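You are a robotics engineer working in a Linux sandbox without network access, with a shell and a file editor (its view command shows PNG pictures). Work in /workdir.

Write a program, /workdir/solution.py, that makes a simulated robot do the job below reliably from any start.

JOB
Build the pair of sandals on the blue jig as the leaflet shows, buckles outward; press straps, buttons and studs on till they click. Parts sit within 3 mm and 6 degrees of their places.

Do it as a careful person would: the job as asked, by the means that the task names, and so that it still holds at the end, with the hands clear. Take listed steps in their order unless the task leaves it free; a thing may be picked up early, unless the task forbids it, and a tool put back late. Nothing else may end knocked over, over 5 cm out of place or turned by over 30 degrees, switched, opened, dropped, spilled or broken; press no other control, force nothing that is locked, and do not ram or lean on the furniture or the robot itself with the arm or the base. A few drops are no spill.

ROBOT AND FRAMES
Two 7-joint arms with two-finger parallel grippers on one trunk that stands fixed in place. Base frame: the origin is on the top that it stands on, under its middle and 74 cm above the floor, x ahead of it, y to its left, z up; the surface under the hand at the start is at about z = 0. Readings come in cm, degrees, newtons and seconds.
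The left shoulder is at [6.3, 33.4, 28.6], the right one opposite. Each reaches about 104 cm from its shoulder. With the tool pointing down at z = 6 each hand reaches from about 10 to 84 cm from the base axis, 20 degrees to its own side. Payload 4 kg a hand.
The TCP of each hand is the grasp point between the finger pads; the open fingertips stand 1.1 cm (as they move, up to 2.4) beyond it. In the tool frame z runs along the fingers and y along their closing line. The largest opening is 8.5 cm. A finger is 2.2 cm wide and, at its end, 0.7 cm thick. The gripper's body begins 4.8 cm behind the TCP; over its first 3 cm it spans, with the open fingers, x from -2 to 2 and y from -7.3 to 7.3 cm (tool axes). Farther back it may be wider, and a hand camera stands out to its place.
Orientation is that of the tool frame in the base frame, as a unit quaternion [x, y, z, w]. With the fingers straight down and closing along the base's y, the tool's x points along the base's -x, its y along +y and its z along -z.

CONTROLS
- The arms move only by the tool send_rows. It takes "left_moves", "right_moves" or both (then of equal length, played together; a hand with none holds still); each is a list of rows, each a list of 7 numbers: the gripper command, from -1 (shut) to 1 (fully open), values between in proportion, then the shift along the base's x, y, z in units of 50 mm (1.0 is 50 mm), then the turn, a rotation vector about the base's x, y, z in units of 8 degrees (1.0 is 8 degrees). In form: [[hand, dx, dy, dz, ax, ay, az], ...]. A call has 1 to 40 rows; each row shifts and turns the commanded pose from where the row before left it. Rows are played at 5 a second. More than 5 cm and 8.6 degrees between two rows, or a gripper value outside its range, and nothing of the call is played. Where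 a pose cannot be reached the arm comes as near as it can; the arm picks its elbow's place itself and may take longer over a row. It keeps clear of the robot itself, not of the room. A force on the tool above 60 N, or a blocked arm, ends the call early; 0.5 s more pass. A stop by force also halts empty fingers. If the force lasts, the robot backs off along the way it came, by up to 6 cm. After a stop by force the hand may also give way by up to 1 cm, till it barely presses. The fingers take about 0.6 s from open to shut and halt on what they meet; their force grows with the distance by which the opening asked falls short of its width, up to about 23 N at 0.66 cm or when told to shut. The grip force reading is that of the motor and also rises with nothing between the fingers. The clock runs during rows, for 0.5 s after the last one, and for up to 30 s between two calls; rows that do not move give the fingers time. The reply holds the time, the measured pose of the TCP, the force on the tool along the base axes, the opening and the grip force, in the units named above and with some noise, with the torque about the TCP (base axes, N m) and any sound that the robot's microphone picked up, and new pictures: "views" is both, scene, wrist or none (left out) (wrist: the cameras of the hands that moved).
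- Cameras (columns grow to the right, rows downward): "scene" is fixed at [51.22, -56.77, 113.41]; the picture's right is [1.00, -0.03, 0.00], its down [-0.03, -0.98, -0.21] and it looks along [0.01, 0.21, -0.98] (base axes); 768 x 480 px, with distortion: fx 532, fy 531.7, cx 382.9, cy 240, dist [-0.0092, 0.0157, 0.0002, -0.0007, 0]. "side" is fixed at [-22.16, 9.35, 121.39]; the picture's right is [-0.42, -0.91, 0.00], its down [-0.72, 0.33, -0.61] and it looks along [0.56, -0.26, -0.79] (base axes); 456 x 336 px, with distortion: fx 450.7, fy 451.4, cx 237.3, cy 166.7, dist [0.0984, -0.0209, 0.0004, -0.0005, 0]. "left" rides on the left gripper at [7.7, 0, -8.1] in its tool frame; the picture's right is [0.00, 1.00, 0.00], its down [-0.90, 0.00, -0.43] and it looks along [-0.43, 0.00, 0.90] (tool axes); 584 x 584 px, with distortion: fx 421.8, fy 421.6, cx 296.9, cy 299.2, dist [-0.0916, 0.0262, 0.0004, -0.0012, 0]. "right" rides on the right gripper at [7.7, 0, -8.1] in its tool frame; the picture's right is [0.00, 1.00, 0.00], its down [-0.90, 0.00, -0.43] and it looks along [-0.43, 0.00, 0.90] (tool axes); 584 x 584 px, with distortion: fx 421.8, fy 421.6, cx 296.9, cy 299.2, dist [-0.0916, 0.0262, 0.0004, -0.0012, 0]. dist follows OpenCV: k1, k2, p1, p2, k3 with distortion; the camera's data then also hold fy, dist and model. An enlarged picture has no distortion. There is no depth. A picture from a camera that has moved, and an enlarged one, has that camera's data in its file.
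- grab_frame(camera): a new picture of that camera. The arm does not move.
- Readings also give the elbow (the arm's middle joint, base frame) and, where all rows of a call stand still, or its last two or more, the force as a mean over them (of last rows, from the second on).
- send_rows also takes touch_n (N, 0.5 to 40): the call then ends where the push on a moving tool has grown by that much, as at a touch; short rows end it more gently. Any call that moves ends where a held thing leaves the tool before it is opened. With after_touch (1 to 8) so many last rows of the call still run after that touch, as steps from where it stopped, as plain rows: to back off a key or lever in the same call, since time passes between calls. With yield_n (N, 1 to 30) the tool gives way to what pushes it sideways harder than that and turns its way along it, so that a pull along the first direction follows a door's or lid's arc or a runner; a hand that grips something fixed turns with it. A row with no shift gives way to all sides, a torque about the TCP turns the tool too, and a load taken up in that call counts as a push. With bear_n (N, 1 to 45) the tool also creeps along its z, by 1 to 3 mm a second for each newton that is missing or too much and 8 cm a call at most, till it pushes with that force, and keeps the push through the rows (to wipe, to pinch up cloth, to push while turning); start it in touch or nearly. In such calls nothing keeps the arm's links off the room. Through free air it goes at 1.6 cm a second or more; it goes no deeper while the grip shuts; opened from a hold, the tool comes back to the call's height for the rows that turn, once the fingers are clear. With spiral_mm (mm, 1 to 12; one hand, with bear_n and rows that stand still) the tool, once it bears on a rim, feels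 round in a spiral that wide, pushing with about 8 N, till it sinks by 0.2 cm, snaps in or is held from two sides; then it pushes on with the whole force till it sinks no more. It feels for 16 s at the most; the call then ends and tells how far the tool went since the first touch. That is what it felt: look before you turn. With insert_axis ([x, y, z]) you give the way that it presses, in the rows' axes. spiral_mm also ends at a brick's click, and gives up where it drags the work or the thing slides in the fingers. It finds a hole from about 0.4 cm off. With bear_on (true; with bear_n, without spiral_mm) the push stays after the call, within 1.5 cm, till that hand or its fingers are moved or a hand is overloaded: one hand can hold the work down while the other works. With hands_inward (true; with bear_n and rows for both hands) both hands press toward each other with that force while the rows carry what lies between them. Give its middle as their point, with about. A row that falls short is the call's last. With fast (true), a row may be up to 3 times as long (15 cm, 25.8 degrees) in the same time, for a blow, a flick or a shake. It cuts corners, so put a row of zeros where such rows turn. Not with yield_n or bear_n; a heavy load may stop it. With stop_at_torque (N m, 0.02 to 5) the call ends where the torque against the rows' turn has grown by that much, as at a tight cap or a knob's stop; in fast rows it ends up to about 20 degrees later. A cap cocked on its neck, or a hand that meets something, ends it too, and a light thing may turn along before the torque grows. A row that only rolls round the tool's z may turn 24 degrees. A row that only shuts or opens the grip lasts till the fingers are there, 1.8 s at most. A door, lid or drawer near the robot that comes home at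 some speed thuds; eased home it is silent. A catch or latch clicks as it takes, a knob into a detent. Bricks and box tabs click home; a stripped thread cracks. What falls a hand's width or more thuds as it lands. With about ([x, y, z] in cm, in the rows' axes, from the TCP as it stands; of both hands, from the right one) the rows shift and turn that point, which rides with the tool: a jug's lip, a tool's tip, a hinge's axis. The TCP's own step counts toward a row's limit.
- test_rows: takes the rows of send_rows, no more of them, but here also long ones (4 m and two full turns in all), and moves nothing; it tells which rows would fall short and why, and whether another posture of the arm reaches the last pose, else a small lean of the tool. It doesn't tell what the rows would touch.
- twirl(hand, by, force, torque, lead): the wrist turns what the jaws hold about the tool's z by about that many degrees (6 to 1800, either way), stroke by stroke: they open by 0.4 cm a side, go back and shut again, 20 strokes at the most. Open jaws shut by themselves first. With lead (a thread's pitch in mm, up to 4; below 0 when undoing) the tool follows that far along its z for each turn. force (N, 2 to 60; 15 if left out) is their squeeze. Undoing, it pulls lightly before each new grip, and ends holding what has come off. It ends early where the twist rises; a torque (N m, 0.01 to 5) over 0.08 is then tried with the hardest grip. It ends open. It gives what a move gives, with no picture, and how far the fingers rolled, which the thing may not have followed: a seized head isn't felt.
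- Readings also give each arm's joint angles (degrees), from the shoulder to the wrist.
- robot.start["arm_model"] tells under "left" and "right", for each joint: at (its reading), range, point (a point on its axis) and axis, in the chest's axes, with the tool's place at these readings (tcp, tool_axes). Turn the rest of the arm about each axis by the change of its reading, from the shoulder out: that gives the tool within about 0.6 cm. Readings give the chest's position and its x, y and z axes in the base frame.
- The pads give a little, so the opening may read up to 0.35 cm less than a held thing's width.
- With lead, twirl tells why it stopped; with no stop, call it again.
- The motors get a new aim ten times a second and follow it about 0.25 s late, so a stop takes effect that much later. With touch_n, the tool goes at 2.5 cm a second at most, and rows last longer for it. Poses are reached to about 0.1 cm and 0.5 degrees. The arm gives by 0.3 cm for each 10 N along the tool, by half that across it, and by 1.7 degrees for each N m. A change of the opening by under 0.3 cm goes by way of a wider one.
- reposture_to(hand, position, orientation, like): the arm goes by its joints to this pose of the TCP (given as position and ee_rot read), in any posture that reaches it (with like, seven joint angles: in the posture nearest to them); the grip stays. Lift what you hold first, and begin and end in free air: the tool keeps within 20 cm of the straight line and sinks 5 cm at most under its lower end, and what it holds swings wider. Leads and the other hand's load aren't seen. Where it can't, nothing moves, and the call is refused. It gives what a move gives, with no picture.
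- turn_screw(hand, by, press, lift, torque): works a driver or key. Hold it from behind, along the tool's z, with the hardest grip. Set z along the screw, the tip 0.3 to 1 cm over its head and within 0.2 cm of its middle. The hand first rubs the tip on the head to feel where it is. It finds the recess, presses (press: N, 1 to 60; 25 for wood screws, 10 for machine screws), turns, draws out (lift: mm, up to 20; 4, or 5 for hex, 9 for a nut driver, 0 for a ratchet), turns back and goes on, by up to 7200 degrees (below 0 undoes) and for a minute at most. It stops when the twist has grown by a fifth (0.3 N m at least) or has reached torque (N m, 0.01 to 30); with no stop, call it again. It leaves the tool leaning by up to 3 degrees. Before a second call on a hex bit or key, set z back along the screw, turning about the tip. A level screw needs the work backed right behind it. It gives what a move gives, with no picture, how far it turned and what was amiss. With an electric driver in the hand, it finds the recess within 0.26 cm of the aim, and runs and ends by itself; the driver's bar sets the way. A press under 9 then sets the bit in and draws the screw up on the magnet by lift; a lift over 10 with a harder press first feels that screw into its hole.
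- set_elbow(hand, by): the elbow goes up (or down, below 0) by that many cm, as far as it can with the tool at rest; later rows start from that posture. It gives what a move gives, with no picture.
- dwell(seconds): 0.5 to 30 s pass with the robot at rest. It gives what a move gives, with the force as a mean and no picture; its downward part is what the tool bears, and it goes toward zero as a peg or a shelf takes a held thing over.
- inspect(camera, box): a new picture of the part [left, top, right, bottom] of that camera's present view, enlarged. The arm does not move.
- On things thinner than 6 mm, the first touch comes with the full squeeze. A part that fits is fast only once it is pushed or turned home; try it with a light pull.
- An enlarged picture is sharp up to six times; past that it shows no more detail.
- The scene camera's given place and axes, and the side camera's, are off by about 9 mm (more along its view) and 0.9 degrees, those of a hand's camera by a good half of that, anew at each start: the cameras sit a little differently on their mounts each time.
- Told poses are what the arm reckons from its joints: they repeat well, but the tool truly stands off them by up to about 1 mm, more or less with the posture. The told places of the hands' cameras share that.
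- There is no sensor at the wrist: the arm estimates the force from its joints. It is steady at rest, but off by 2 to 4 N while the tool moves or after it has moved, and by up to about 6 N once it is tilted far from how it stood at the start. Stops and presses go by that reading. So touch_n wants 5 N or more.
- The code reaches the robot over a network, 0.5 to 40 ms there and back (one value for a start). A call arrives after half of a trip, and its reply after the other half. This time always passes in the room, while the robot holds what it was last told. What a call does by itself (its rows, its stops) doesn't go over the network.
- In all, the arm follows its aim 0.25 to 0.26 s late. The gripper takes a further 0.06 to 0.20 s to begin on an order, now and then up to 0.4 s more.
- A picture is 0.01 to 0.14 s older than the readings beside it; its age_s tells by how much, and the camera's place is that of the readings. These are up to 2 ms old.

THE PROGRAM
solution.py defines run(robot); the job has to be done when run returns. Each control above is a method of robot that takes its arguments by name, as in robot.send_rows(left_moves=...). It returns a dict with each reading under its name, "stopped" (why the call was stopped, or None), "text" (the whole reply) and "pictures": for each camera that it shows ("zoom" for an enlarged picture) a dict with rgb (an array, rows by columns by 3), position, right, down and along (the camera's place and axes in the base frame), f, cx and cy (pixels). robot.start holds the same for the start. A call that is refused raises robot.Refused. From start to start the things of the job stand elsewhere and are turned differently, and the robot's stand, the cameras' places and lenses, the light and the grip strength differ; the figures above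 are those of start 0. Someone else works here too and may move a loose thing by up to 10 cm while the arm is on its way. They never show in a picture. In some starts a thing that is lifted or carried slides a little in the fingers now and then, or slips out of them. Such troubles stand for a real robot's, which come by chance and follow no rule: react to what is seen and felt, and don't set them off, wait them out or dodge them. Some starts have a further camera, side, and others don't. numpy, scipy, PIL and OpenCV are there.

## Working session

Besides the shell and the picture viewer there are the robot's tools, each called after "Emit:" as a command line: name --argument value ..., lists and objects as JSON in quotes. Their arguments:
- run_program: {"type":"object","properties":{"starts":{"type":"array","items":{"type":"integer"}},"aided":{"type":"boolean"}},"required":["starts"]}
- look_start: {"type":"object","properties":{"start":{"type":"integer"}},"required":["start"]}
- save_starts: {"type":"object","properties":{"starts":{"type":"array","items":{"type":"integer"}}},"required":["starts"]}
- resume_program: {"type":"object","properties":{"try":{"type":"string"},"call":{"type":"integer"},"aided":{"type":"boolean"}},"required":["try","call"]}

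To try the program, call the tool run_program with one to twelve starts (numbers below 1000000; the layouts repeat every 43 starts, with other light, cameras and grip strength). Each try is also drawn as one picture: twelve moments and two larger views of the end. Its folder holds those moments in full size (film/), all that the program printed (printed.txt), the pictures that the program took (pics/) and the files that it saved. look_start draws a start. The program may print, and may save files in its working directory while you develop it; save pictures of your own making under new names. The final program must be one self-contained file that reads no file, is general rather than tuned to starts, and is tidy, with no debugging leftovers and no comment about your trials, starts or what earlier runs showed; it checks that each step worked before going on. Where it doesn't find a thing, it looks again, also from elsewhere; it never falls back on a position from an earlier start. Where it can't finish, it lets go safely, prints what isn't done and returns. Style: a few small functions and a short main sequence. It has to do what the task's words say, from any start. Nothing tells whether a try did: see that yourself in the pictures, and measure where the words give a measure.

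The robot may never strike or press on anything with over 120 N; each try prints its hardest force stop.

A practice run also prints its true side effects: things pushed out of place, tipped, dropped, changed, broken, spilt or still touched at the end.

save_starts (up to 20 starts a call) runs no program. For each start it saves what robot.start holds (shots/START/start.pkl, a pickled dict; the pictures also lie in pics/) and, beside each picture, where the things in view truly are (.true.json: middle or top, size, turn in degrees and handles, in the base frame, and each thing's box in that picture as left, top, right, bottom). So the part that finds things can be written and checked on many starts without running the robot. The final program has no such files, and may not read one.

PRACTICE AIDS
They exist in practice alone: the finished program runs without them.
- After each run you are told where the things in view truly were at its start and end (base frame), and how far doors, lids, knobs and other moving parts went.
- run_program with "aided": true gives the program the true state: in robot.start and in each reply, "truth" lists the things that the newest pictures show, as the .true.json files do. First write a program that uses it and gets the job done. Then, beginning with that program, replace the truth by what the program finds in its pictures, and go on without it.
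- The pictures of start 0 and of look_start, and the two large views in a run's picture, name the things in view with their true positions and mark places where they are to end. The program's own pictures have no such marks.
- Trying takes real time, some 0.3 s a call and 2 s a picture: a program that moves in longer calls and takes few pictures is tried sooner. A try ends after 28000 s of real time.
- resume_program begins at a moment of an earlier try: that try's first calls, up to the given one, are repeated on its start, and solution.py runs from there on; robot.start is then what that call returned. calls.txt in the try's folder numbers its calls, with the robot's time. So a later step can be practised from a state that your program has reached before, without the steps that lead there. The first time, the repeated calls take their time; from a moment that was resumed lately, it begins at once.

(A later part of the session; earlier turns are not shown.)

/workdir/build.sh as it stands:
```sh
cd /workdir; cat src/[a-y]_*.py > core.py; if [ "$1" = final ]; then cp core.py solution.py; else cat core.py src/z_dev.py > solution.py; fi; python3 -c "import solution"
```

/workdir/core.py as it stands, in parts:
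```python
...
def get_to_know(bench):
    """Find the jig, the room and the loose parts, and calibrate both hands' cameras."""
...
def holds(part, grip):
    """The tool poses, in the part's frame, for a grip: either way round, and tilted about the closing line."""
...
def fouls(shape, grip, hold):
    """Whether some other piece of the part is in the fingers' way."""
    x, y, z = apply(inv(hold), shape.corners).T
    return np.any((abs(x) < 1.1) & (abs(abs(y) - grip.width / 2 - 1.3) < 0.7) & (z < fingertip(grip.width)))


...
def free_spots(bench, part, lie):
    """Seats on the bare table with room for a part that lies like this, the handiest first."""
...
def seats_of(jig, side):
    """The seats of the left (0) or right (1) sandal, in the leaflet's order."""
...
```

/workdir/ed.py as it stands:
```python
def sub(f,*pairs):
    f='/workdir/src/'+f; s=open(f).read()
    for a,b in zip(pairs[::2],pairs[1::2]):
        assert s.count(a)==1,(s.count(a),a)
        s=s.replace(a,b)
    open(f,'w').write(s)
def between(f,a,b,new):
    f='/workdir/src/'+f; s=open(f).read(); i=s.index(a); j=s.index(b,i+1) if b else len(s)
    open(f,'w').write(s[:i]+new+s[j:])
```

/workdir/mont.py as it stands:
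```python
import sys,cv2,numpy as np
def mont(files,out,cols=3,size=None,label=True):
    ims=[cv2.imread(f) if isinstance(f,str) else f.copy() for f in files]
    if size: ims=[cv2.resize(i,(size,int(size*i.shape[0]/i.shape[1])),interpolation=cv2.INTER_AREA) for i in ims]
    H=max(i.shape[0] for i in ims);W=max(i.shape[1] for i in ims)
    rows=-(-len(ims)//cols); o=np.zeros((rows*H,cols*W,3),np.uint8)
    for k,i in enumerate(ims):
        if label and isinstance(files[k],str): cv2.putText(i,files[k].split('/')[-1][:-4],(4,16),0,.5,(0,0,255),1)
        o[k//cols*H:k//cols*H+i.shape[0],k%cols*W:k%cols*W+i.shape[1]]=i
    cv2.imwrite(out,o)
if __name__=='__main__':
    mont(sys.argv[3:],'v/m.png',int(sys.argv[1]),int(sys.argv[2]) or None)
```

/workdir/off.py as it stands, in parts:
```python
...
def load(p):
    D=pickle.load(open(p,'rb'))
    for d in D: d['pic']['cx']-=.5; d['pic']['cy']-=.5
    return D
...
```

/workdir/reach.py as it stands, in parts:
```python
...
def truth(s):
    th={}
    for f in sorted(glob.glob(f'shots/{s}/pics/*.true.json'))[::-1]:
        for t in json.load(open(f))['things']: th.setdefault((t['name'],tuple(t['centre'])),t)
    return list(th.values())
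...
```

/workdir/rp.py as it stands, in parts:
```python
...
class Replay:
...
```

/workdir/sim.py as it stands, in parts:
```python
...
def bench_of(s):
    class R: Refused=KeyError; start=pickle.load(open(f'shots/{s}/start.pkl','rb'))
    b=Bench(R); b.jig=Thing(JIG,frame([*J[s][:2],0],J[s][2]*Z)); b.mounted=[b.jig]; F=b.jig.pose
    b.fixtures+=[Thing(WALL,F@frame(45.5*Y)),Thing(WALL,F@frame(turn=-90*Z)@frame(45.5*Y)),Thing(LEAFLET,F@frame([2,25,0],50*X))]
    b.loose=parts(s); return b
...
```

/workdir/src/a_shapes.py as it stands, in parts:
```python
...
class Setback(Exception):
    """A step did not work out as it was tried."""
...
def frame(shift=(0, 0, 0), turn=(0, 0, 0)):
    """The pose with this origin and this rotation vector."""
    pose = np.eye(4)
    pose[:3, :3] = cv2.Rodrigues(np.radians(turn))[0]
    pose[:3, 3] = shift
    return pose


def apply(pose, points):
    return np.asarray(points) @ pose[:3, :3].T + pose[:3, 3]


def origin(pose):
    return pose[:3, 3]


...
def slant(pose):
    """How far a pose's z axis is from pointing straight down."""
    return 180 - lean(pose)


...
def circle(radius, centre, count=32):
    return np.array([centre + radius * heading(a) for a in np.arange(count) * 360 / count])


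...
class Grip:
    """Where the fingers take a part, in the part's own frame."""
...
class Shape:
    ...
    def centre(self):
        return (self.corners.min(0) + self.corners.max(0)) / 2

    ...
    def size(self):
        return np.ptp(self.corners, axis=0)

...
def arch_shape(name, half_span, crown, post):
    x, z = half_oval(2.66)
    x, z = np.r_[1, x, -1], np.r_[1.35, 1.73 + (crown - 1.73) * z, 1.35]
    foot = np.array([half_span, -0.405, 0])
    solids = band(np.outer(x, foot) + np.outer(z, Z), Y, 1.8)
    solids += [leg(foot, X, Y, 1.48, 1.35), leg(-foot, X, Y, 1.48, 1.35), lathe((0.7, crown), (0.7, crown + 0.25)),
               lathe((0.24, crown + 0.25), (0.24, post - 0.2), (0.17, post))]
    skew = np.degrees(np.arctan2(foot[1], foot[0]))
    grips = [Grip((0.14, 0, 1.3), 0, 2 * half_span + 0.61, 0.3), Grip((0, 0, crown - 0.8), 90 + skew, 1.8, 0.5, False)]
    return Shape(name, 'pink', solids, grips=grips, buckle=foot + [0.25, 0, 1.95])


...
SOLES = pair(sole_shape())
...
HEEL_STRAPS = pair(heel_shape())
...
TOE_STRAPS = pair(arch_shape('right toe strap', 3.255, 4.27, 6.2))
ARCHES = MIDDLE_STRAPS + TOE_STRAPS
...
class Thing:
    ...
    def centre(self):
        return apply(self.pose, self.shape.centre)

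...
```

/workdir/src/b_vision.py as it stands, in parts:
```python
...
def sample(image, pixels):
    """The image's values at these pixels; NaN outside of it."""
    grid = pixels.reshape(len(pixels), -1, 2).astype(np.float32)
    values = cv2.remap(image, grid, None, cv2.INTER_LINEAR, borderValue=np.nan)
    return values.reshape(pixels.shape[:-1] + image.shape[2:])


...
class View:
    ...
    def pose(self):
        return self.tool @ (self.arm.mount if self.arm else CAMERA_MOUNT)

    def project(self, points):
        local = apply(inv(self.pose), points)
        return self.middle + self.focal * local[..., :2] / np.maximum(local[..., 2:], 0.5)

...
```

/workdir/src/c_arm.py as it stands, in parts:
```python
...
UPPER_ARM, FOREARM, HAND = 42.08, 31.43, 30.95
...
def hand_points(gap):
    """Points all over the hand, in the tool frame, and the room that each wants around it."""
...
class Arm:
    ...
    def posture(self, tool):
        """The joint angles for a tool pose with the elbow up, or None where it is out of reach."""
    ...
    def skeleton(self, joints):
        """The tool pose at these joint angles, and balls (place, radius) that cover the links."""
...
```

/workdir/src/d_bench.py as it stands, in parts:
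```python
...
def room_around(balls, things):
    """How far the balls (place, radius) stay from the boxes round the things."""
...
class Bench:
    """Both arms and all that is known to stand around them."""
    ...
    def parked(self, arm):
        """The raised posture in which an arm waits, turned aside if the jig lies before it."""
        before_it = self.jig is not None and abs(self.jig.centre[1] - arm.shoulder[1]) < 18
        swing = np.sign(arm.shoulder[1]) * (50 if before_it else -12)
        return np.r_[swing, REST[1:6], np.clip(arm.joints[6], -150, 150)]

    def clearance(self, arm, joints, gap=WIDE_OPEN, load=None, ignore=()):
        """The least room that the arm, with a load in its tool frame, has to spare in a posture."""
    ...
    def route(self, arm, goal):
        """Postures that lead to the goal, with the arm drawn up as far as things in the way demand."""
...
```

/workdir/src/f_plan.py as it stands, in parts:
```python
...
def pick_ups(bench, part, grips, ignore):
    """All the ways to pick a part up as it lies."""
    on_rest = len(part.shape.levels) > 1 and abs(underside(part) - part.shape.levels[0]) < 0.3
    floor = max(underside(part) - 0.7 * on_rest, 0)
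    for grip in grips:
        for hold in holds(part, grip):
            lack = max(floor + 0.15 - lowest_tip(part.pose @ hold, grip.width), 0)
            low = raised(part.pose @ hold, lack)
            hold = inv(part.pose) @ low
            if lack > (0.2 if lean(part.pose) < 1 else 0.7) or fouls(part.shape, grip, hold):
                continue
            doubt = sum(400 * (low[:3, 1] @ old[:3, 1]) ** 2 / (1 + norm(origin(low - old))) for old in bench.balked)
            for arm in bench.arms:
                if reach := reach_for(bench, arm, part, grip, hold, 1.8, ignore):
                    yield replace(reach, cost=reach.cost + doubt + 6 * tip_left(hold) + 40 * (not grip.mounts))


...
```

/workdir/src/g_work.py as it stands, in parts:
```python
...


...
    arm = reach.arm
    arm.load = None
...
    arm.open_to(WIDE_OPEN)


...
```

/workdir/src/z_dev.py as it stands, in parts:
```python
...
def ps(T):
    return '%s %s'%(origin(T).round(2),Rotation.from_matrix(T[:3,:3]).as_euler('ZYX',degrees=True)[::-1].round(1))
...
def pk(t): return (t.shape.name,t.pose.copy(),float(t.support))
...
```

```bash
    cost, pick, put = best_carry(bench, [p for p in picks if p.grip.mounts and lean(part.pose) < 1], seat, [part])
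    if cost > 700:
        _, pick, put = min((cost - 350, pick, put), best_stop(bench, part, picks, seat), key=itemgetter(0))
    if pick is None:
        raise Setback(f'neither hand can bring the {part.shape.name} to its place')
    return pick, put


''')
sub('f_plan.py',"@dataclass(eq=False)\nclass Seat","STEEPEST = 52       # the tool's greatest slant near the table\n\n\n@dataclass(eq=False)\nclass Seat")
sub('a_shapes.py',"from itertools import product\n","from itertools import product\nfrom operator import itemgetter\n","from scipy.spatial.distance","from scipy.spatial import KDTree\nfrom scipy.spatial.distance")
E
python3 e9.py && cat > src/g_work.py <<'E'
# ---------------------------------------------------------------- handling the parts

DITHER = 0.11 * np.array([[0, 0], [0, 0], [-1, 0], [1, 0], [0, 1], [0, -1], [-2, 0], [2, 0]])


def level_axes(tool):
    """Axes with z up and y along the closing line."""
    return frame(turn=np.degrees(np.arctan2(-tool[0, 1], tool[1, 1])) * Z)


def check_load(bench, arm):
    """See how the part sits in the fingers, in case it has slid; returns the view."""
    held = Thing(arm.load.shape, arm.tool @ arm.load.pose)
    view = arm.picture(held.centre - 1.5 * Z, norm(held.shape.size) + 6)
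    held.pose = view.tool @ arm.load.pose
    sight, axes, large = bench.sight(view, held), level_axes(view.tool), held.shape.size.max() > 4
    seen = fit(held, [sight], (0.3, 0.1, 0, 0, 0, 2), 0.3, axes)
    if arm.load.examined:
        held.support = sight.support(held) + 0.08
        slid = [fit(held, [sight], (0.4, 0.1, *large * np.array([0.1, 1, 1]) * ease, 1.5), 0.3 * ease, axes)
                for ease in (1, 3)]
        seen = best_of([held, seen, slid[0], replace(slid[1], support=slid[1].support - 0.08)], 1)[0]
    arm.load = Thing(held.shape, inv(view.tool) @ seen.pose, seen.support, examined=True)
    return view


def withdraw(reach):
    reach.arm.slide(raised(reach.arm.aim, reach.lift), reach.high)


def let_go(reach):
    arm = reach.arm
    arm.load = None
    arm.open_to(max(arm.gap, reach.grip.width) + 1.0)
    withdraw(reach)
    arm.open_to(WIDE_OPEN)


def pick_up(bench, part, reach):
    """Look once more from just above the part, grip it and lift it."""
    arm, start = reach.arm, raised(reach.low, reach.lift)
    bench.travel(arm, reach.joints)
    arm.opening = min(reach.grip.width + 1.2, WIDE_OPEN)
    rise = part.corners[:, 2].max() + 0.7 - lowest_tip(start, arm.opening)
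    arm.slide(start + np.clip(rise / (reach.high - start)[2, 3], 0, 1) * (reach.high - start), touch_n=10)
    seen = fit(part, [bench.sight(arm.picture(part.centre, norm(part.shape.size) + 2), part)], ON_TABLE, 0.4)
    if seen.support < 0.55 * part.support:
        let_go(reach)
        raise Setback(f'the {part.shape.name} is no longer where it was')
    low = seen.pose @ reach.hold
    if arm.slide(raised(low, reach.lift), low, pace=0.4, touch_n=10):
        arm.open_to(0)
    if abs(arm.gap - reach.grip.width + 0.1) < 0.45 and not arm.empty:
        arm.load = Thing(part.shape, frame(origin(inv(arm.tool) @ low) * [1, 0, 1]) @ inv(reach.hold))
        check_load(bench, arm)
    if arm.load is None or arm.load.support < 0.35:
        bench.balked.append(low)
        let_go(reach)
        raise Setback(f'the fingers missed the {part.shape.name}')
    bench.loose.remove(part)
    withdraw(reach)


def lay_down(bench, reach):
    """Leave the held part on the table."""
    arm, part = reach.arm, Thing(reach.seat.shape, reach.seat.pose, examined=True)
    bench.travel(arm, reach.joints)
    check_load(bench, arm)
    if not arm.slide(raised(part.pose @ inv(arm.load.pose), reach.lift), touch_n=10):
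        bench.clutter = np.vstack([bench.clutter, part.centre])
        withdraw(reach)
        raise Setback(f'there is no room to lay the {part.shape.name} down')
    arm.lower(reach.lift + 0.6, 6)
    let_go(reach)
    bench.loose.append(part)


def aim_at(bench, arm, seat):
    """Measure the held part and what it goes on, both in one picture."""
    view = check_load(bench, arm)
    base, held = seat.base.thing, Thing(seat.shape, view.tool @ arm.load.pose)
    seen = fit(base, [bench.sight(view, base, held)], (0.3, 0.3, 0 if base.shape in ARCHES else 0.1, 0, 0, 1), 0.45)
    return (seen if seen.support > 0.4 else base).pose @ seat.offset


def insert(arm, seat, home):
    """Lower the held part into its seat, and press it home if it went in. True if it is seated."""
    clicks = arm.clicks

    def seated(leeway=0.15):
        return arm.clicks > clicks if seat.clicks else (arm.tool - home)[2, 3] < leeway

    arm.slide(raised(home, seat.entry + 0.35), pace=0.4, touch_n=10)
    arm.lower(seat.entry + 0.4, 7)
    if not seated() and (arm.tool - home)[2, 3] < seat.entry - 0.22:
        arm.press(seated, 24 if seat.clicks else 10)
    return seated(0.28)


def lies_home(bench, arm, part):
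    """Whether a part that was just let go of is seen to lie fully down in its seat."""
    views = [arm.picture(part.centre, norm(part.shape.size) + 4)]
    views.append(close_view(bench, part, *views))
    seen = fit_both(part, [bench.sight(view, part) for view in views], (0.3, 0.3, 0.3, 3, 3, 10), 0.5)
    return seen.support > 0.25 and (seen.support < 0.5 or (seen.corners - part.corners)[:, 2].max() < 0.38)


def mount(bench, reach):
    """Put the held part into its seat, aiming afresh and a little aside after each miss."""
    arm, seat = reach.arm, reach.seat
    spin = inv(seat.pose) @ reach.low @ inv(reach.hold)
    axes = level_axes(reach.low)[:3, :2]
    hover = frame(axes @ [0, 1.6 * (seat.shape in FOOTBEDS)] + (seat.entry + 0.8) * Z)
    bench.travel(arm, reach.joints)
    check_load(bench, arm)
    part = Thing(seat.shape, seat.pose @ spin, examined=True)
    for dither in DITHER:
        if arm.load.support < 0.35 or not arm.slide(hover @ part.pose @ inv(arm.load.pose), touch_n=10):
            break
        pose = aim_at(bench, arm, seat) @ spin
        part.pose = raised(pose, (part.pose - pose)[2, 3])
        home = frame(axes @ dither) @ pose @ inv(arm.load.pose)
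        if insert(arm, seat, home):
            let_go(reach)
            bench.loose.append(part)
            if not (seat.clicks or lies_home(bench, arm, part)):
                raise Setback(f'the {seat.shape.name} does not lie as it should')
            seat.thing = part
            bench.mounted.append(bench.loose.pop())
            return
        arm.slide(raised(home, seat.entry + 0.5), pace=0.5)
    withdraw(reach)
    raise Setback(f'the {seat.shape.name} does not go in as it is held')


def free_hand(bench, pick, seat):
    """After a setback, lay aside what the hand still holds, or note where it fell."""
    arm = pick.arm
    for _ in range(3):
        if arm.load and not arm.empty:
            grasp = replace(pick, hold=inv(arm.load.pose), joints=arm.joints)
            with suppress(Setback):
                if put := best_stop(bench, arm.load, [grasp], seat)[2]:
                    lay_down(bench, put)
    if arm.load:
        part, arm.load, start = arm.load, None, arm.aim
        if not arm.empty:
            arm.lower(start[2, 3], 7)
        part.pose = arm.tool @ part.pose
        bench.loose.append(replace(part, pose=raised(part.pose, -underside(part))))
        arm.open_to(WIDE_OPEN)
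        arm.slide(start)


def carry(bench, seats):
    """Fetch a part for one of these seats and mount it, or at least bring it to where that is easier."""
    part = locate(bench, [seat.shape for seat in seats])
    seat = min((s for s in seats if s.shape is part.shape), key=lambda s: norm(origin(s.pose) - part.centre))
    pick, put = plan_carry(bench, part, seat)
    try:
        pick_up(bench, part, pick)
        (mount if put.seat is seat else lay_down)(bench, put)
    finally:
        free_hand(bench, pick, seat)


def press_again(bench, part):
    """Press on a mounted part with the fingertips, in case it is the one that was heard to pop."""
    grip = Grip((0, -0.5, 5.2), 0, 4.1) if part.shape in HEEL_STRAPS else Grip(part.shape.size[2] * Z, 0, 0)
    reaches = [reach_for(bench, arm, part, grip, hold, 1.5, bench.mounted)
               for arm, hold in product(bench.arms, holds(part, grip))]
    for reach in sorted(filter(None, reaches), key=lambda reach: reach.cost)[:1]:
        arm, clicks = reach.arm, bench.clicks
        bench.travel(arm, reach.joints)
        arm.open_to(grip.width)
        if arm.slide(raised(reach.low, 1), touch_n=10):
            arm.lower(1.2, 7)
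            arm.press(lambda: bench.clicks > clicks, 14)
        withdraw(reach)
        arm.open_to(WIDE_OPEN)


# ---------------------------------------------------------------- the job

def seats_of(jig, side):
    """The seats of the left (0) or right (1) sandal, in the leaflet's order."""
    def at(x, y, z):
        return frame((x if side else -x, y, z))

    sole = Seat(SOLES[side], Seat(JIG, None, jig.pose, thing=jig), at(6.15, 0.33, 1.0), 1.1)
    middle = Seat(MIDDLE_STRAPS[side], sole, at(0.042, -0.685, 0.6), 1.1, 1.1, True)
    toe = Seat(TOE_STRAPS[side], sole, at(0.008, 4.106, 0.6), 1.1, 1.1, True)
    return [sole,
            Seat(CUSHION, sole, at(*POCKET[:2], 1.1), 0.6, 0.6),
            Seat(FOOTBEDS[side], sole, at(0, 0, 1.7), 0.6),
            Seat(HEEL_STRAPS[side], sole, at(-0.022, -5.082, 0.6), 1.1, 1.1, True),
            middle, toe,
            Seat(LARGE_FLOWER, toe, at(0, 0, 4.53), 1.67),
            Seat(SMALL_FLOWER, toe, at(0, 0, 5.03), 1.17),
            Seat(BUTTONS[side], toe, at(0, 0, 5.56), 0.64, clicks=True),
            Seat(STUDS[side], middle, at(0, 0, 6.04), 0.66, clicks=True)]


def do_step(bench, seats):
    """Fill the like seats of both sandals, beginning afresh after each setback."""
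    for _ in range(14):
        try:
            carry(bench, [seat for seat in seats if seat.thing is None])
        except Setback as setback:
            print(f'Setback: {setback}.')
        if all(seat.thing for seat in seats):
            return
    raise Setback('a step failed again and again')


def make_fast(bench, seats):
    """See to it that as many joints have clicked as there are straps, buttons and studs in place."""
    parts = [seat.thing for seat in seats if seat.clicks and seat.thing]
    for part in 2 * parts[::-1]:
        if bench.clicks < len(parts):
            with suppress(Setback):
                press_again(bench, part)
    return bench.clicks >= len(parts)


def run(robot):
    bench, steps = Bench(robot), []
    try:
        get_to_know(bench)
        steps = list(zip(seats_of(bench.jig, 0), seats_of(bench.jig, 1)))
        for seats in steps:
            do_step(bench, seats)
            fast = make_fast(bench, sum(steps, ()))
        print('Both sandals are built.' if fast else 'Not done: a joint came apart and did not click again.')
    except Setback as setback:
        missing = ', '.join(seat.shape.name for seat in sum(steps, ()) if seat.thing is None)
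        print(f'Not done, since {setback}. Still to be mounted: {missing or "all parts"}.')
    for arm in bench.arms:
        with suppress(Setback):
            bench.park(arm)
E
python3 - <<'E'
import sys; sys.path.insert(0,'/workdir')
from ed import *
sub('z_dev.py',"if who not in('<listcomp>','<genexpr>','recognise'):","if who not in('<listcomp>','<genexpr>','recognise','recognise_fallen','fit_both','check_load'):",
"        if who!='take_stock': print('  rec #%d %s %s %.2f'%(sight.view.n,t.shape.name,ps(t.pose),t.support))\n","",
"('left_','right_','time','chest','truth','left joints','right joints')","('left_','right_','time','chest','truth','left joints','right joints','head pan','stops so far')",
"' '.join(extra)[:200]","re.sub(r'stopped in row \\d+ .\\w+ hand.: the force on the tool changed.*got','TOUCH',' '.join(extra))[:200]",
"import pickle, time, traceback","import pickle, time, traceback, re",
"l.startswith(('!','Not','Trace'))","l.startswith(('!','Not','Trace','Setb','Both'))",
"_bi=Bench.__init__","""SNAP=[]
def snap(tag,**k):
    b=BENCH; SNAP.append(dict(tag=tag,n=len(LOG),fix=[t.pose for t in b.fixtures[4:]],loose=[pk(t)+(t.examined,) for t in b.loose],mounted=[pk(t) for t in b.mounted],clutter=b.clutter,balked=list(b.balked),replies=[{k:v for k,v in a.reply.items() if k!='pictures'} for a in b.arms],**k))
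def logfit(who,a,b,sights):
    FITS.extend(dict(who=who,a=pk(a),b=pk(b),sights=[(s.view.n,s.others) for s in sights[:i+1]],n=sights[i].view.n) for i in range(len(sights)))
_mo=make_out
def make_out(sights,guess):
    c=time.process_time(); t=_mo(sights,guess); logfit('make_out',guess,t,sights)
    print('  see #%d #%d %s (%.2f) -> %s %s %.2f cpu %.1f'%(sights[0].view.n,sights[1].view.n,guess.shape.name,guess.support,t.shape.name,ps(t.pose),t.support,time.process_time()-c)); return t
_fb=fit_both
def fit_both(thing,sights,*a):
    t=_fb(thing,sights,*a)
    if __import__('sys')._getframe(1).f_code.co_name=='lies_home':
        logfit('lies_home',thing,t,sights); print('  HOME #%d %s %s dz %.2f sup %.2f'%(sights[1].view.n,t.shape.name,ps(inv(thing.pose)@t.pose),(t.corners-thing.corners)[:,2].max(),t.support))
    return t
_cl=check_load
def check_load(bench,arm):
    a=arm.load; v=_cl(bench,arm); A,B=(replace(t,pose=v.tool@t.pose) for t in (a,arm.load)); ax=level_axes(v.tool)[:3,:3]
    FITS.append(dict(who='check_load',a=pk(A),b=pk(B),sights=[(v.n,[pk(t) for t in bench.things()])],n=v.n))
    print('  load #%d %s %s %.2f'%(v.n,(B.centre-A.centre)@ax,(turn_of(B.pose@inv(A.pose))@ax).round(1),B.support)); return v
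_pc=plan_carry
def plan_carry(bench,part,seat):
    snap('plan',part=bench.loose.index(part),seat=seat.pose); c=time.process_time(); pick,put=_pc(bench,part,seat)
    print('PLAN',part.shape.name,ps(part.pose),round(part.support,2),pick.arm.name,'tilt',round(slant(pick.low)),'cost',round(pick.cost),round(put.cost),'home' if put.seat is seat else 'RELAY '+ps(put.seat.pose),'cpu %.1f'%(time.process_time()-c)); return pick,put
_in=insert
def insert(arm,seat,home):
    n=len(LOG); ok=_in(arm,seat,home); T=[l[2] for l in LOG[n:]]; h=arm.name
    print('  INS',seat.shape.name,'OK' if ok else 'MISS','#%d'%n,(np.array(T[0][h+'_position'])-origin(home))@level_axes(home)[:3,:2],' '.join('%.2f/%.0f%s'%(r[h+'_position'][2]-home[2,3],r[h+'_contact_force'][2],'<%s>'%r['heard'] if r.get('heard') else '') for r in T[1:])); return ok
_pa=press_again
def press_again(bench,part): print('! PRESS AGAIN',part.shape.name); _pa(bench,part)
_bi=Bench.__init__""",
"        pickle.dump((VIEWS,","        pickle.dump(SNAP,open('snap.pkl','wb'))\n        pickle.dump((VIEWS,")
E
sh build.sh; cat sim.py
```

```text
"""kinematic stand-in for the robot: renders the models, to shake out plain bugs and test the planner"""
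import sys,time,pickle,json
import solution as S
from solution import *
from reach import truth
J=pickle.load(open('jigs.pkl','rb'))
NAME={s.name:s for s in PARTS}
def parts(s):
    out=[]
    for t in truth(s):
        n=t['name'].replace('sandal ','').replace('flower button','yellow button').replace('strap stud','yellow stud'); sh=NAME[n]
        T=frame([*t['centre'][:2],sh.levels[0]],t['yaw']*Z) if 'yaw' in t else None
        if T is None: T=frame([*t['centre'][:2],sh.levels[0]],[v for k,v in t.items() if 'turn' in k][0]*Z)
        c=sh.centre*[1,1,0]+(0 if sh.buckle is None else .14*np.sign(sh.buckle[0])*X)
        out.append(Thing(sh,T@frame(-c),1))
    return out
def bench_of(s):
    class R: Refused=KeyError; start=pickle.load(open(f'shots/{s}/start.pkl','rb'))
    b=Bench(R); b.jig=Thing(JIG,frame([*J[s][:2],0],J[s][2]*Z)); b.mounted=[b.jig]; F=b.jig.pose
    b.fixtures+=[Thing(WALL,F@frame(45.5*Y)),Thing(WALL,F@frame(turn=-90*Z)@frame(45.5*Y)),Thing(LEAFLET,F@frame([2,25,0],50*X))]
    b.loose=parts(s); return b
if __name__=='__main__':
  for s in map(int,sys.argv[1:]):
    b=bench_of(s); out=[]; t0=time.time()
    for seats in zip(seats_of(b.jig,0),seats_of(b.jig,1)):
        for seat in seats:
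            c=[t for t in b.loose if t.shape is seat.shape]
            if c:
                part=min(c,key=lambda t:norm(t.centre-origin(seat.pose))); nm=''.join(w[:2] for w in part.shape.name.split()); t=time.time()
                try:
                    pick,put,st=plan_carry(b,part,seat)
                    if st.base is None or pick.cost+put.cost>330: out.append('%s %s t%d c%d+%d%s'%(nm,pick.arm.name[0],slant(pick.low)+.5,pick.cost,put.cost,'' if st.base else ' RELAY'))
                except Setback: out.append(nm+' FAIL %s'%part.centre[:2])
                if time.time()-t>8: out[-1:]=[''.join(out[-1:])+' (%ds)'%(time.time()-t)]
                b.loose.remove(part)
            seat.thing=Thing(seat.shape,seat.pose); b.mounted.append(seat.thing)
    print(s,'%ds'%(time.time()-t0),'; '.join(out),flush=True)
```

```bash
cd /workdir && python3 - <<'E'
from ed import *
between('g_work.py',"    if abs(arm.gap - reach.grip.width + 0.1)","def lay_down","""    bench.loose.remove(part)
    if abs(arm.gap - reach.grip.width + 0.1) < 0.45 and not arm.empty:
        arm.load = Thing(part.shape, frame(origin(inv(arm.tool) @ low) * [1, 0, 1]) @ inv(reach.hold))
        check_load(bench, arm)
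    if arm.load is None or arm.load.support < 0.35:
        bench.loose.append(part)
        bench.balked.append(low)
        let_go(reach)
        raise Setback(f'the fingers missed the {part.shape.name}')
    withdraw(reach)


""")
E
sh build.sh; cat > t30.py <<'E'
from rp import *
ims=[]
for st in (0,1,3,4,6,7):
    b=Bench(Replay('012_start%d'%st)); V=[]
    fc=S.find_clutter
    def f(bench,views): V.extend(views); return fc(bench,views)
    S.find_clutter=f
    with contextlib.redirect_stdout(io.StringIO()): get_to_know(b)
    S.find_clutter=fc
    cells=apply(b.jig.pose, np.mgrid[-48:48:1/6, 37:-45:-1/6, 0:1].T[0])
    im=np.nan_to_num(np.nanmedian([sample(v.rgb,v.project(cells)) for v in V],0)); im=np.clip(im[...,::-1]*255,0,255).astype(np.uint8).copy()
    px=lambda p:tuple(((apply(inv(b.jig.pose),p)[:2]*[1,-1]+[48,37])*6).astype(int).tolist())
    for p in b.clutter: cv2.circle(im,px(p),1,(0,0,255),-1)
    for sh,c in ((SOLES[0],(255,0,0)),(TOE_STRAPS[0],(0,255,0))):
        part=[t for t in b.loose if t.shape.name[-4:]==sh.name[-4:]][0]
        for s in free_spots(b,part,np.eye(4)): cv2.circle(im,px(origin(s.pose)),5+c[0]//100,c,2)
    ims.append(im); pickle.dump(([t.pose for t in b.fixtures[4:]],[S.pk(t) for t in b.loose],b.clutter,b.jig.pose),open('runs/012_start%d/know.pkl'%st,'wb'))
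mont(ims,'v/m.png',3)
E
python3 t30.py 2>&1 | grep -v -i warn | tail
```

```text
(no output)
```

View /workdir/v/m.png

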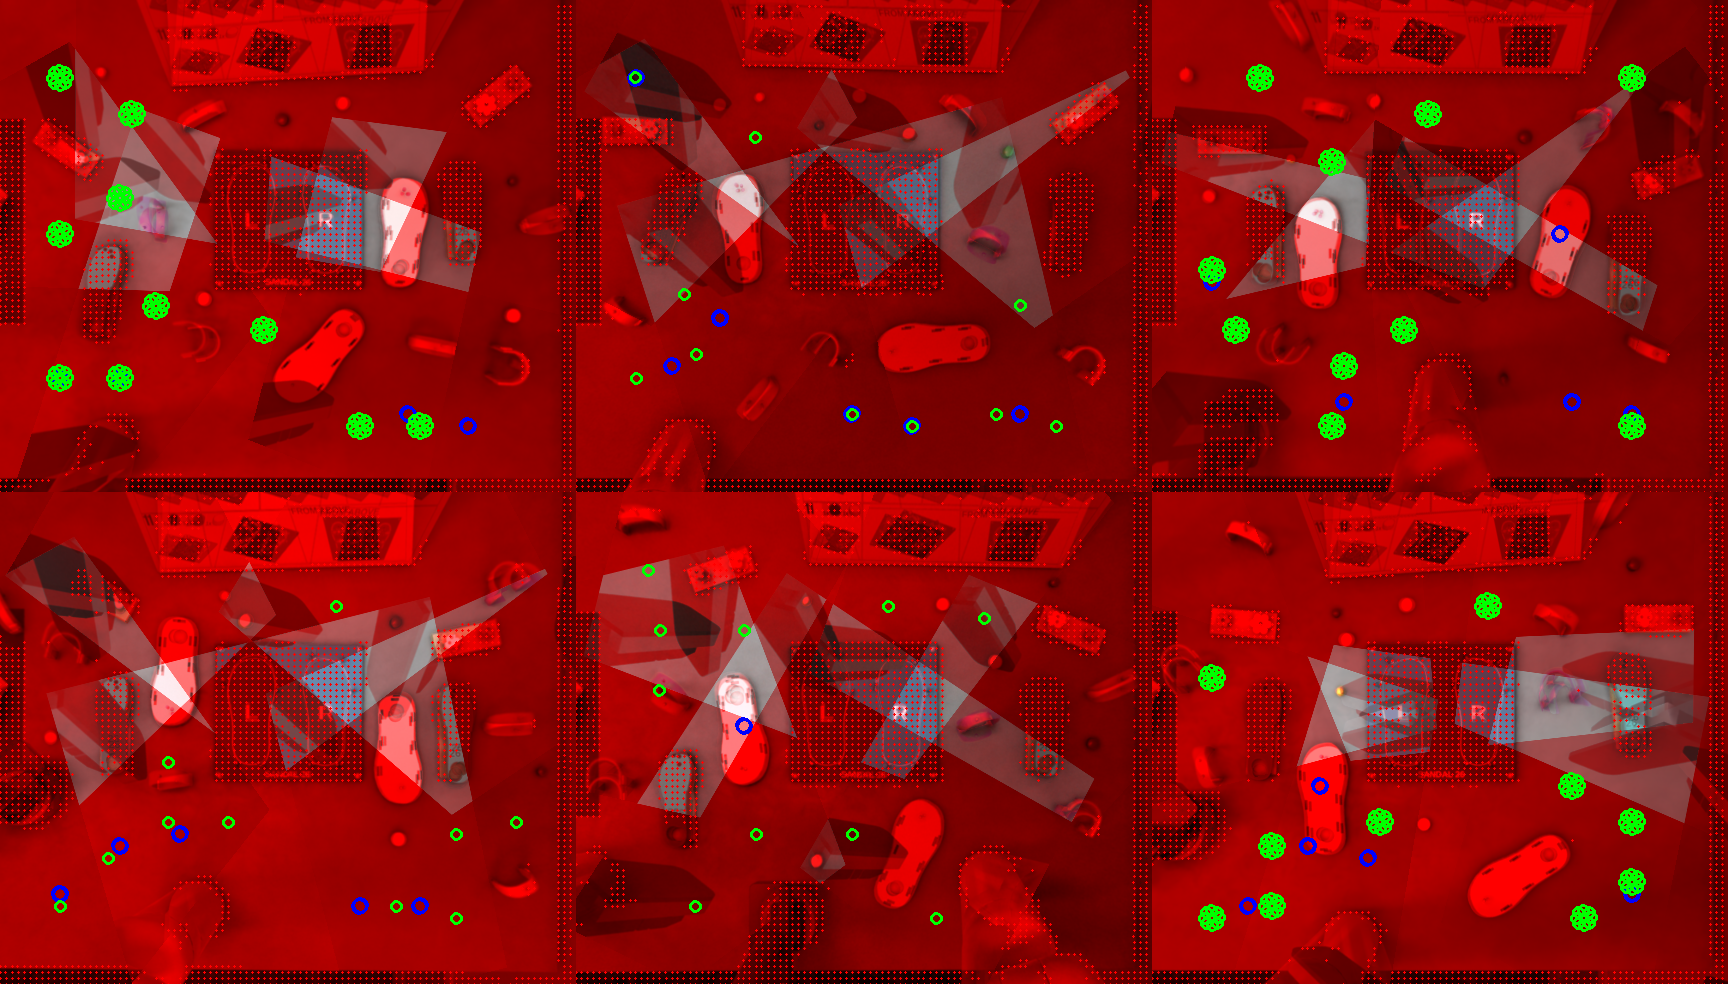

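```bash
cd /workdir && sed -i 's/pick,put,st=plan_carry(b,part,seat)/pick,put=S._pc(b,part,seat); st=put.seat/' sim.py && (python3 sim.py 0 1 3 4 & python3 sim.py 6 7 9 20; wait); grep -m2 "rec.*right toe strap" runs/012_start7/log.txt; python3 - <<'E'
from reach import truth
print([(t['name'],t['centre']) for t in truth(7) if 'toe' in t['name']])
E
```

```text
6 9s ritost r t10 c181+67 RELAY
0 10s lafl r t20 c149+194 RELAY; smfl r t42 c237+344 RELAY
7 10s lemist r t10 c154+53 RELAY; ritost FAIL [ 86.37 -12.45]; smfl r t10 c69+95 RELAY
1 9s lafl r t20 c132+192 RELAY; smfl r t30 c211+255 RELAY
3 12s letost l t10 c340+223; ritost r t20 c183+109 RELAY; smfl r t20 c153+173 RELAY
4 11s yest r t30 c175+157
9 37s riso r t20 c249+137; rifo r t0 c11+2 RELAY; lemist l t42 c443+212 RELAY; lafl r t0 c14+15 RELAY (18s); smfl r t0 c11+17 RELAY
20 8s riso l t30 c256+158
  rec #366 right toe strap [ 86.37 -12.63   0.  ] [ 0.  -0.  23.5] 0.95
  rec #368 right toe strap [ 86.4  -12.59   0.  ] [ 0.  -0.  23.5] 0.93
[('left toe strap', [40.5, 25.1, 3.1]), ('right toe strap', [86.5, -12.4, 3.1])]
```

```bash
cd /workdir && cat > t31.py <<'E'
from sim import *
b=bench_of(7); part=[t for t in b.loose if t.shape is TOE_STRAPS[1]][0]
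print(ps(inv(b.jig.pose)@part.pose), ps(b.jig.pose))
arm=b.arms[1]
for grip in part.shape.grips:
    for hold in holds(part,grip):
        low=part.pose@hold; q=arm.posture(low)
        w=norm(apply(low,-HAND*Z)-arm.shoulder)
        if q is None: print(round(grip.angle),round(slant(low)),'noIK wrist %.1f'%w); continue
        tool,links=arm.skeleton(q); hand=hand_points(round(grip.width+1.2,1)); hand=np.c_[apply(tool,hand[:,:3]),hand[:,3]]
        print(round(grip.angle),round(slant(low)),q.round(),fouls(part.shape,grip,hold),'clr %.2f'%b.clearance(arm,q,grip.width+1.2,ignore=[part]),[(t.shape.name,round(room_around(hand,[t]),1),round(room_around(links,[t]),1)) for t in b.fixtures[4:]])
E
python3 t31.py | grep -v noIK; python3 t31.py | grep noIK | tr '\n' ';' | sed 's/noIK wrist//g'; python3 -c "
import cv2; im=cv2.imread('/workdir/shots/7/pics/000_scene.png'); cv2.imwrite('/workdir/v/m.png',im)"
```

```text
[26.97 32.71  0.  ] [ 0.  0. 67.] [ 44.25 -17.25   0.  ] [  0.   0. -44.]
83 20 [14. 76.  0. 22.  1. 62. -2.] False clr -0.80 [('wall', np.float64(5.7), np.float64(12.8)), ('wall', np.float64(12.4), np.float64(16.4)), ('leaflet', np.float64(-0.8), np.float64(5.9))]
83 30 [14. 66.  0. 50.  2. 34. -3.] False clr -0.80 [('wall', np.float64(7.7), np.float64(15.2)), ('wall', np.float64(13.0), np.float64(17.8)), ('leaflet', np.float64(-0.8), np.float64(6.9))]
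83 42 [ 14.  62.   0.  68.  10.   8. -12.] False clr -0.68 [('wall', np.float64(10.2), np.float64(17.7)), ('wall', np.float64(13.7), np.float64(19.3)), ('leaflet', np.float64(-0.7), np.float64(7.5))]
0 0  83.3;0 10  84.2;0 20  85.4;0 30  86.9;0 42  88.9;0 10  82.6;0 20  82.2;0 30  82.2;0 42  82.7;0 0  83.3;0 10  82.6;0 20  82.2;0 30  82.2;0 42  82.7;0 10  84.2;0 20  85.4;0 30  86.9;0 42  88.9;83 0  83.4;83 10  88.9;83 20  94.2;83 30  99.3;83 42  104.8;83 10  77.7;83 20  72.2;83 30  66.8;83 42  61.1;83 0  83.4;83 10  77.7;83 10  88.9;83 20  94.2;83 30  99.3;83 42  104.8;
```

View /workdir/v/m.png

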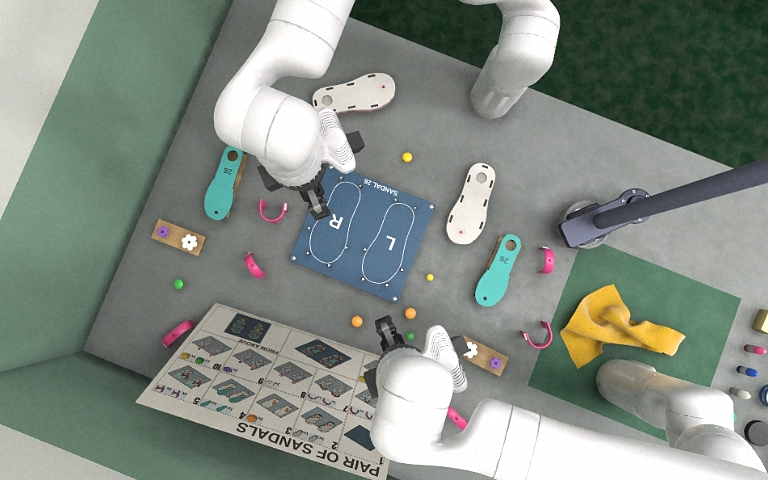

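```bash
cd /workdir && python3 - <<'E'
from ed import *
sub('a_shapes.py',"1.8, 0.5, False)]\n","1.8, 0.5, False)]\n    grips += [Grip((0, 0, crown + 0.45), a, 0.48, mounts=False) for a in range(0, 180, 20)]\n")
sub('f_plan.py',"+ 40 * (not grip.mounts))","+ 40 / grip.width * (not grip.mounts))")
E
sh build.sh; python3 sim.py 7
```

```text
7 14s lemist r t0 c121+3 RELAY; ritost r t30 c479+164 RELAY; smfl r t10 c69+95 RELAY
```

```bash
cd /workdir && cat > mc.py <<'E'
from sim import *
import copy
B={s:bench_of(s) for s in range(30)}
sh=np.array([[6,33],[6,-33]])
far=max(norm(sh-t.centre[:2],axis=1).min() for b in B.values() for t in b.loose); near=min(norm(sh-t.centre[:2],axis=1).min()-norm(t.shape.size[:2])/2 for b in B.values() for t in b.loose); pole=min(norm(t.centre[:2])-norm(t.shape.size[:2])/2 for b in B.values() for t in b.loose)
STR=[*HEEL_STRAPS,*ARCHES]
def make(k):
    rng=np.random.default_rng(k); b=bench_of(k%30)
    st=[t for t in b.loose if t.shape in STR]
    for t,i in zip(st,rng.permutation(6)):
        c=t.centre*[1,1,0]; t.shape=STR[i]; t.pose=frame(c,rng.uniform(0,360)*Z)@frame(-t.shape.centre*[1,1,0])
    for t in b.loose:
        if t.shape.period==60: t.pose=t.pose@frame(turn=rng.uniform(0,60)*Z)
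    return b
if __name__=='__main__':
  print(far,near,pole)
  for k in range(int(sys.argv[1]),int(sys.argv[2])):
    b=make(k); out=[]; t0=time.time()
    for seats in zip(seats_of(b.jig,0),seats_of(b.jig,1)):
        for seat in seats:
            c=[t for t in b.loose if t.shape is seat.shape]
            if c:
                part=min(c,key=lambda t:norm(t.centre-origin(seat.pose))); nm=part.shape.name
                try:
                    for hop in range(4):
                        pick,put=S._pc(b,part,seat); a=pick.arm
                        for x in b.arms: x.reply=dict(x.reply); x.reply[x.name+'_joint angles']=b.parked(x)*x.signs; x.reply[x.name+'_finger_gap']=8.5
                        a.load=None; b.route(a,pick.joints); a.reply[a.name+'_joint angles']=pick.joints*a.signs; a.reply[a.name+'_finger_gap']=pick.grip.width
                        a.load=Thing(part.shape,inv(pick.hold)); b.route(a,put.joints); a.load=None
                        if put.seat is seat: break
                        part.pose=put.seat.pose
                    if hop>1: out.append(nm+' hops %d'%hop)
                except Setback as e: out.append('FAIL %s %s %s %s'%(nm,part.centre[:2],apply(inv(b.jig.pose),part.centre)[:2],str(e)[:30])); a.load=None
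                b.loose.remove(part)
            seat.thing=Thing(seat.shape,seat.pose); b.mounted.append(seat.thing)
    print(k,'%ds'%(time.time()-t0),'; '.join(out),flush=True)
E
export OMP_NUM_THREADS=1 OPENBLAS_NUM_THREADS=1; nohup nice python3 mc.py 0 90 > mc.txt 2>&1 &
sleep 20; cat /workdir/mc.txt
```

```text
(no output)
```

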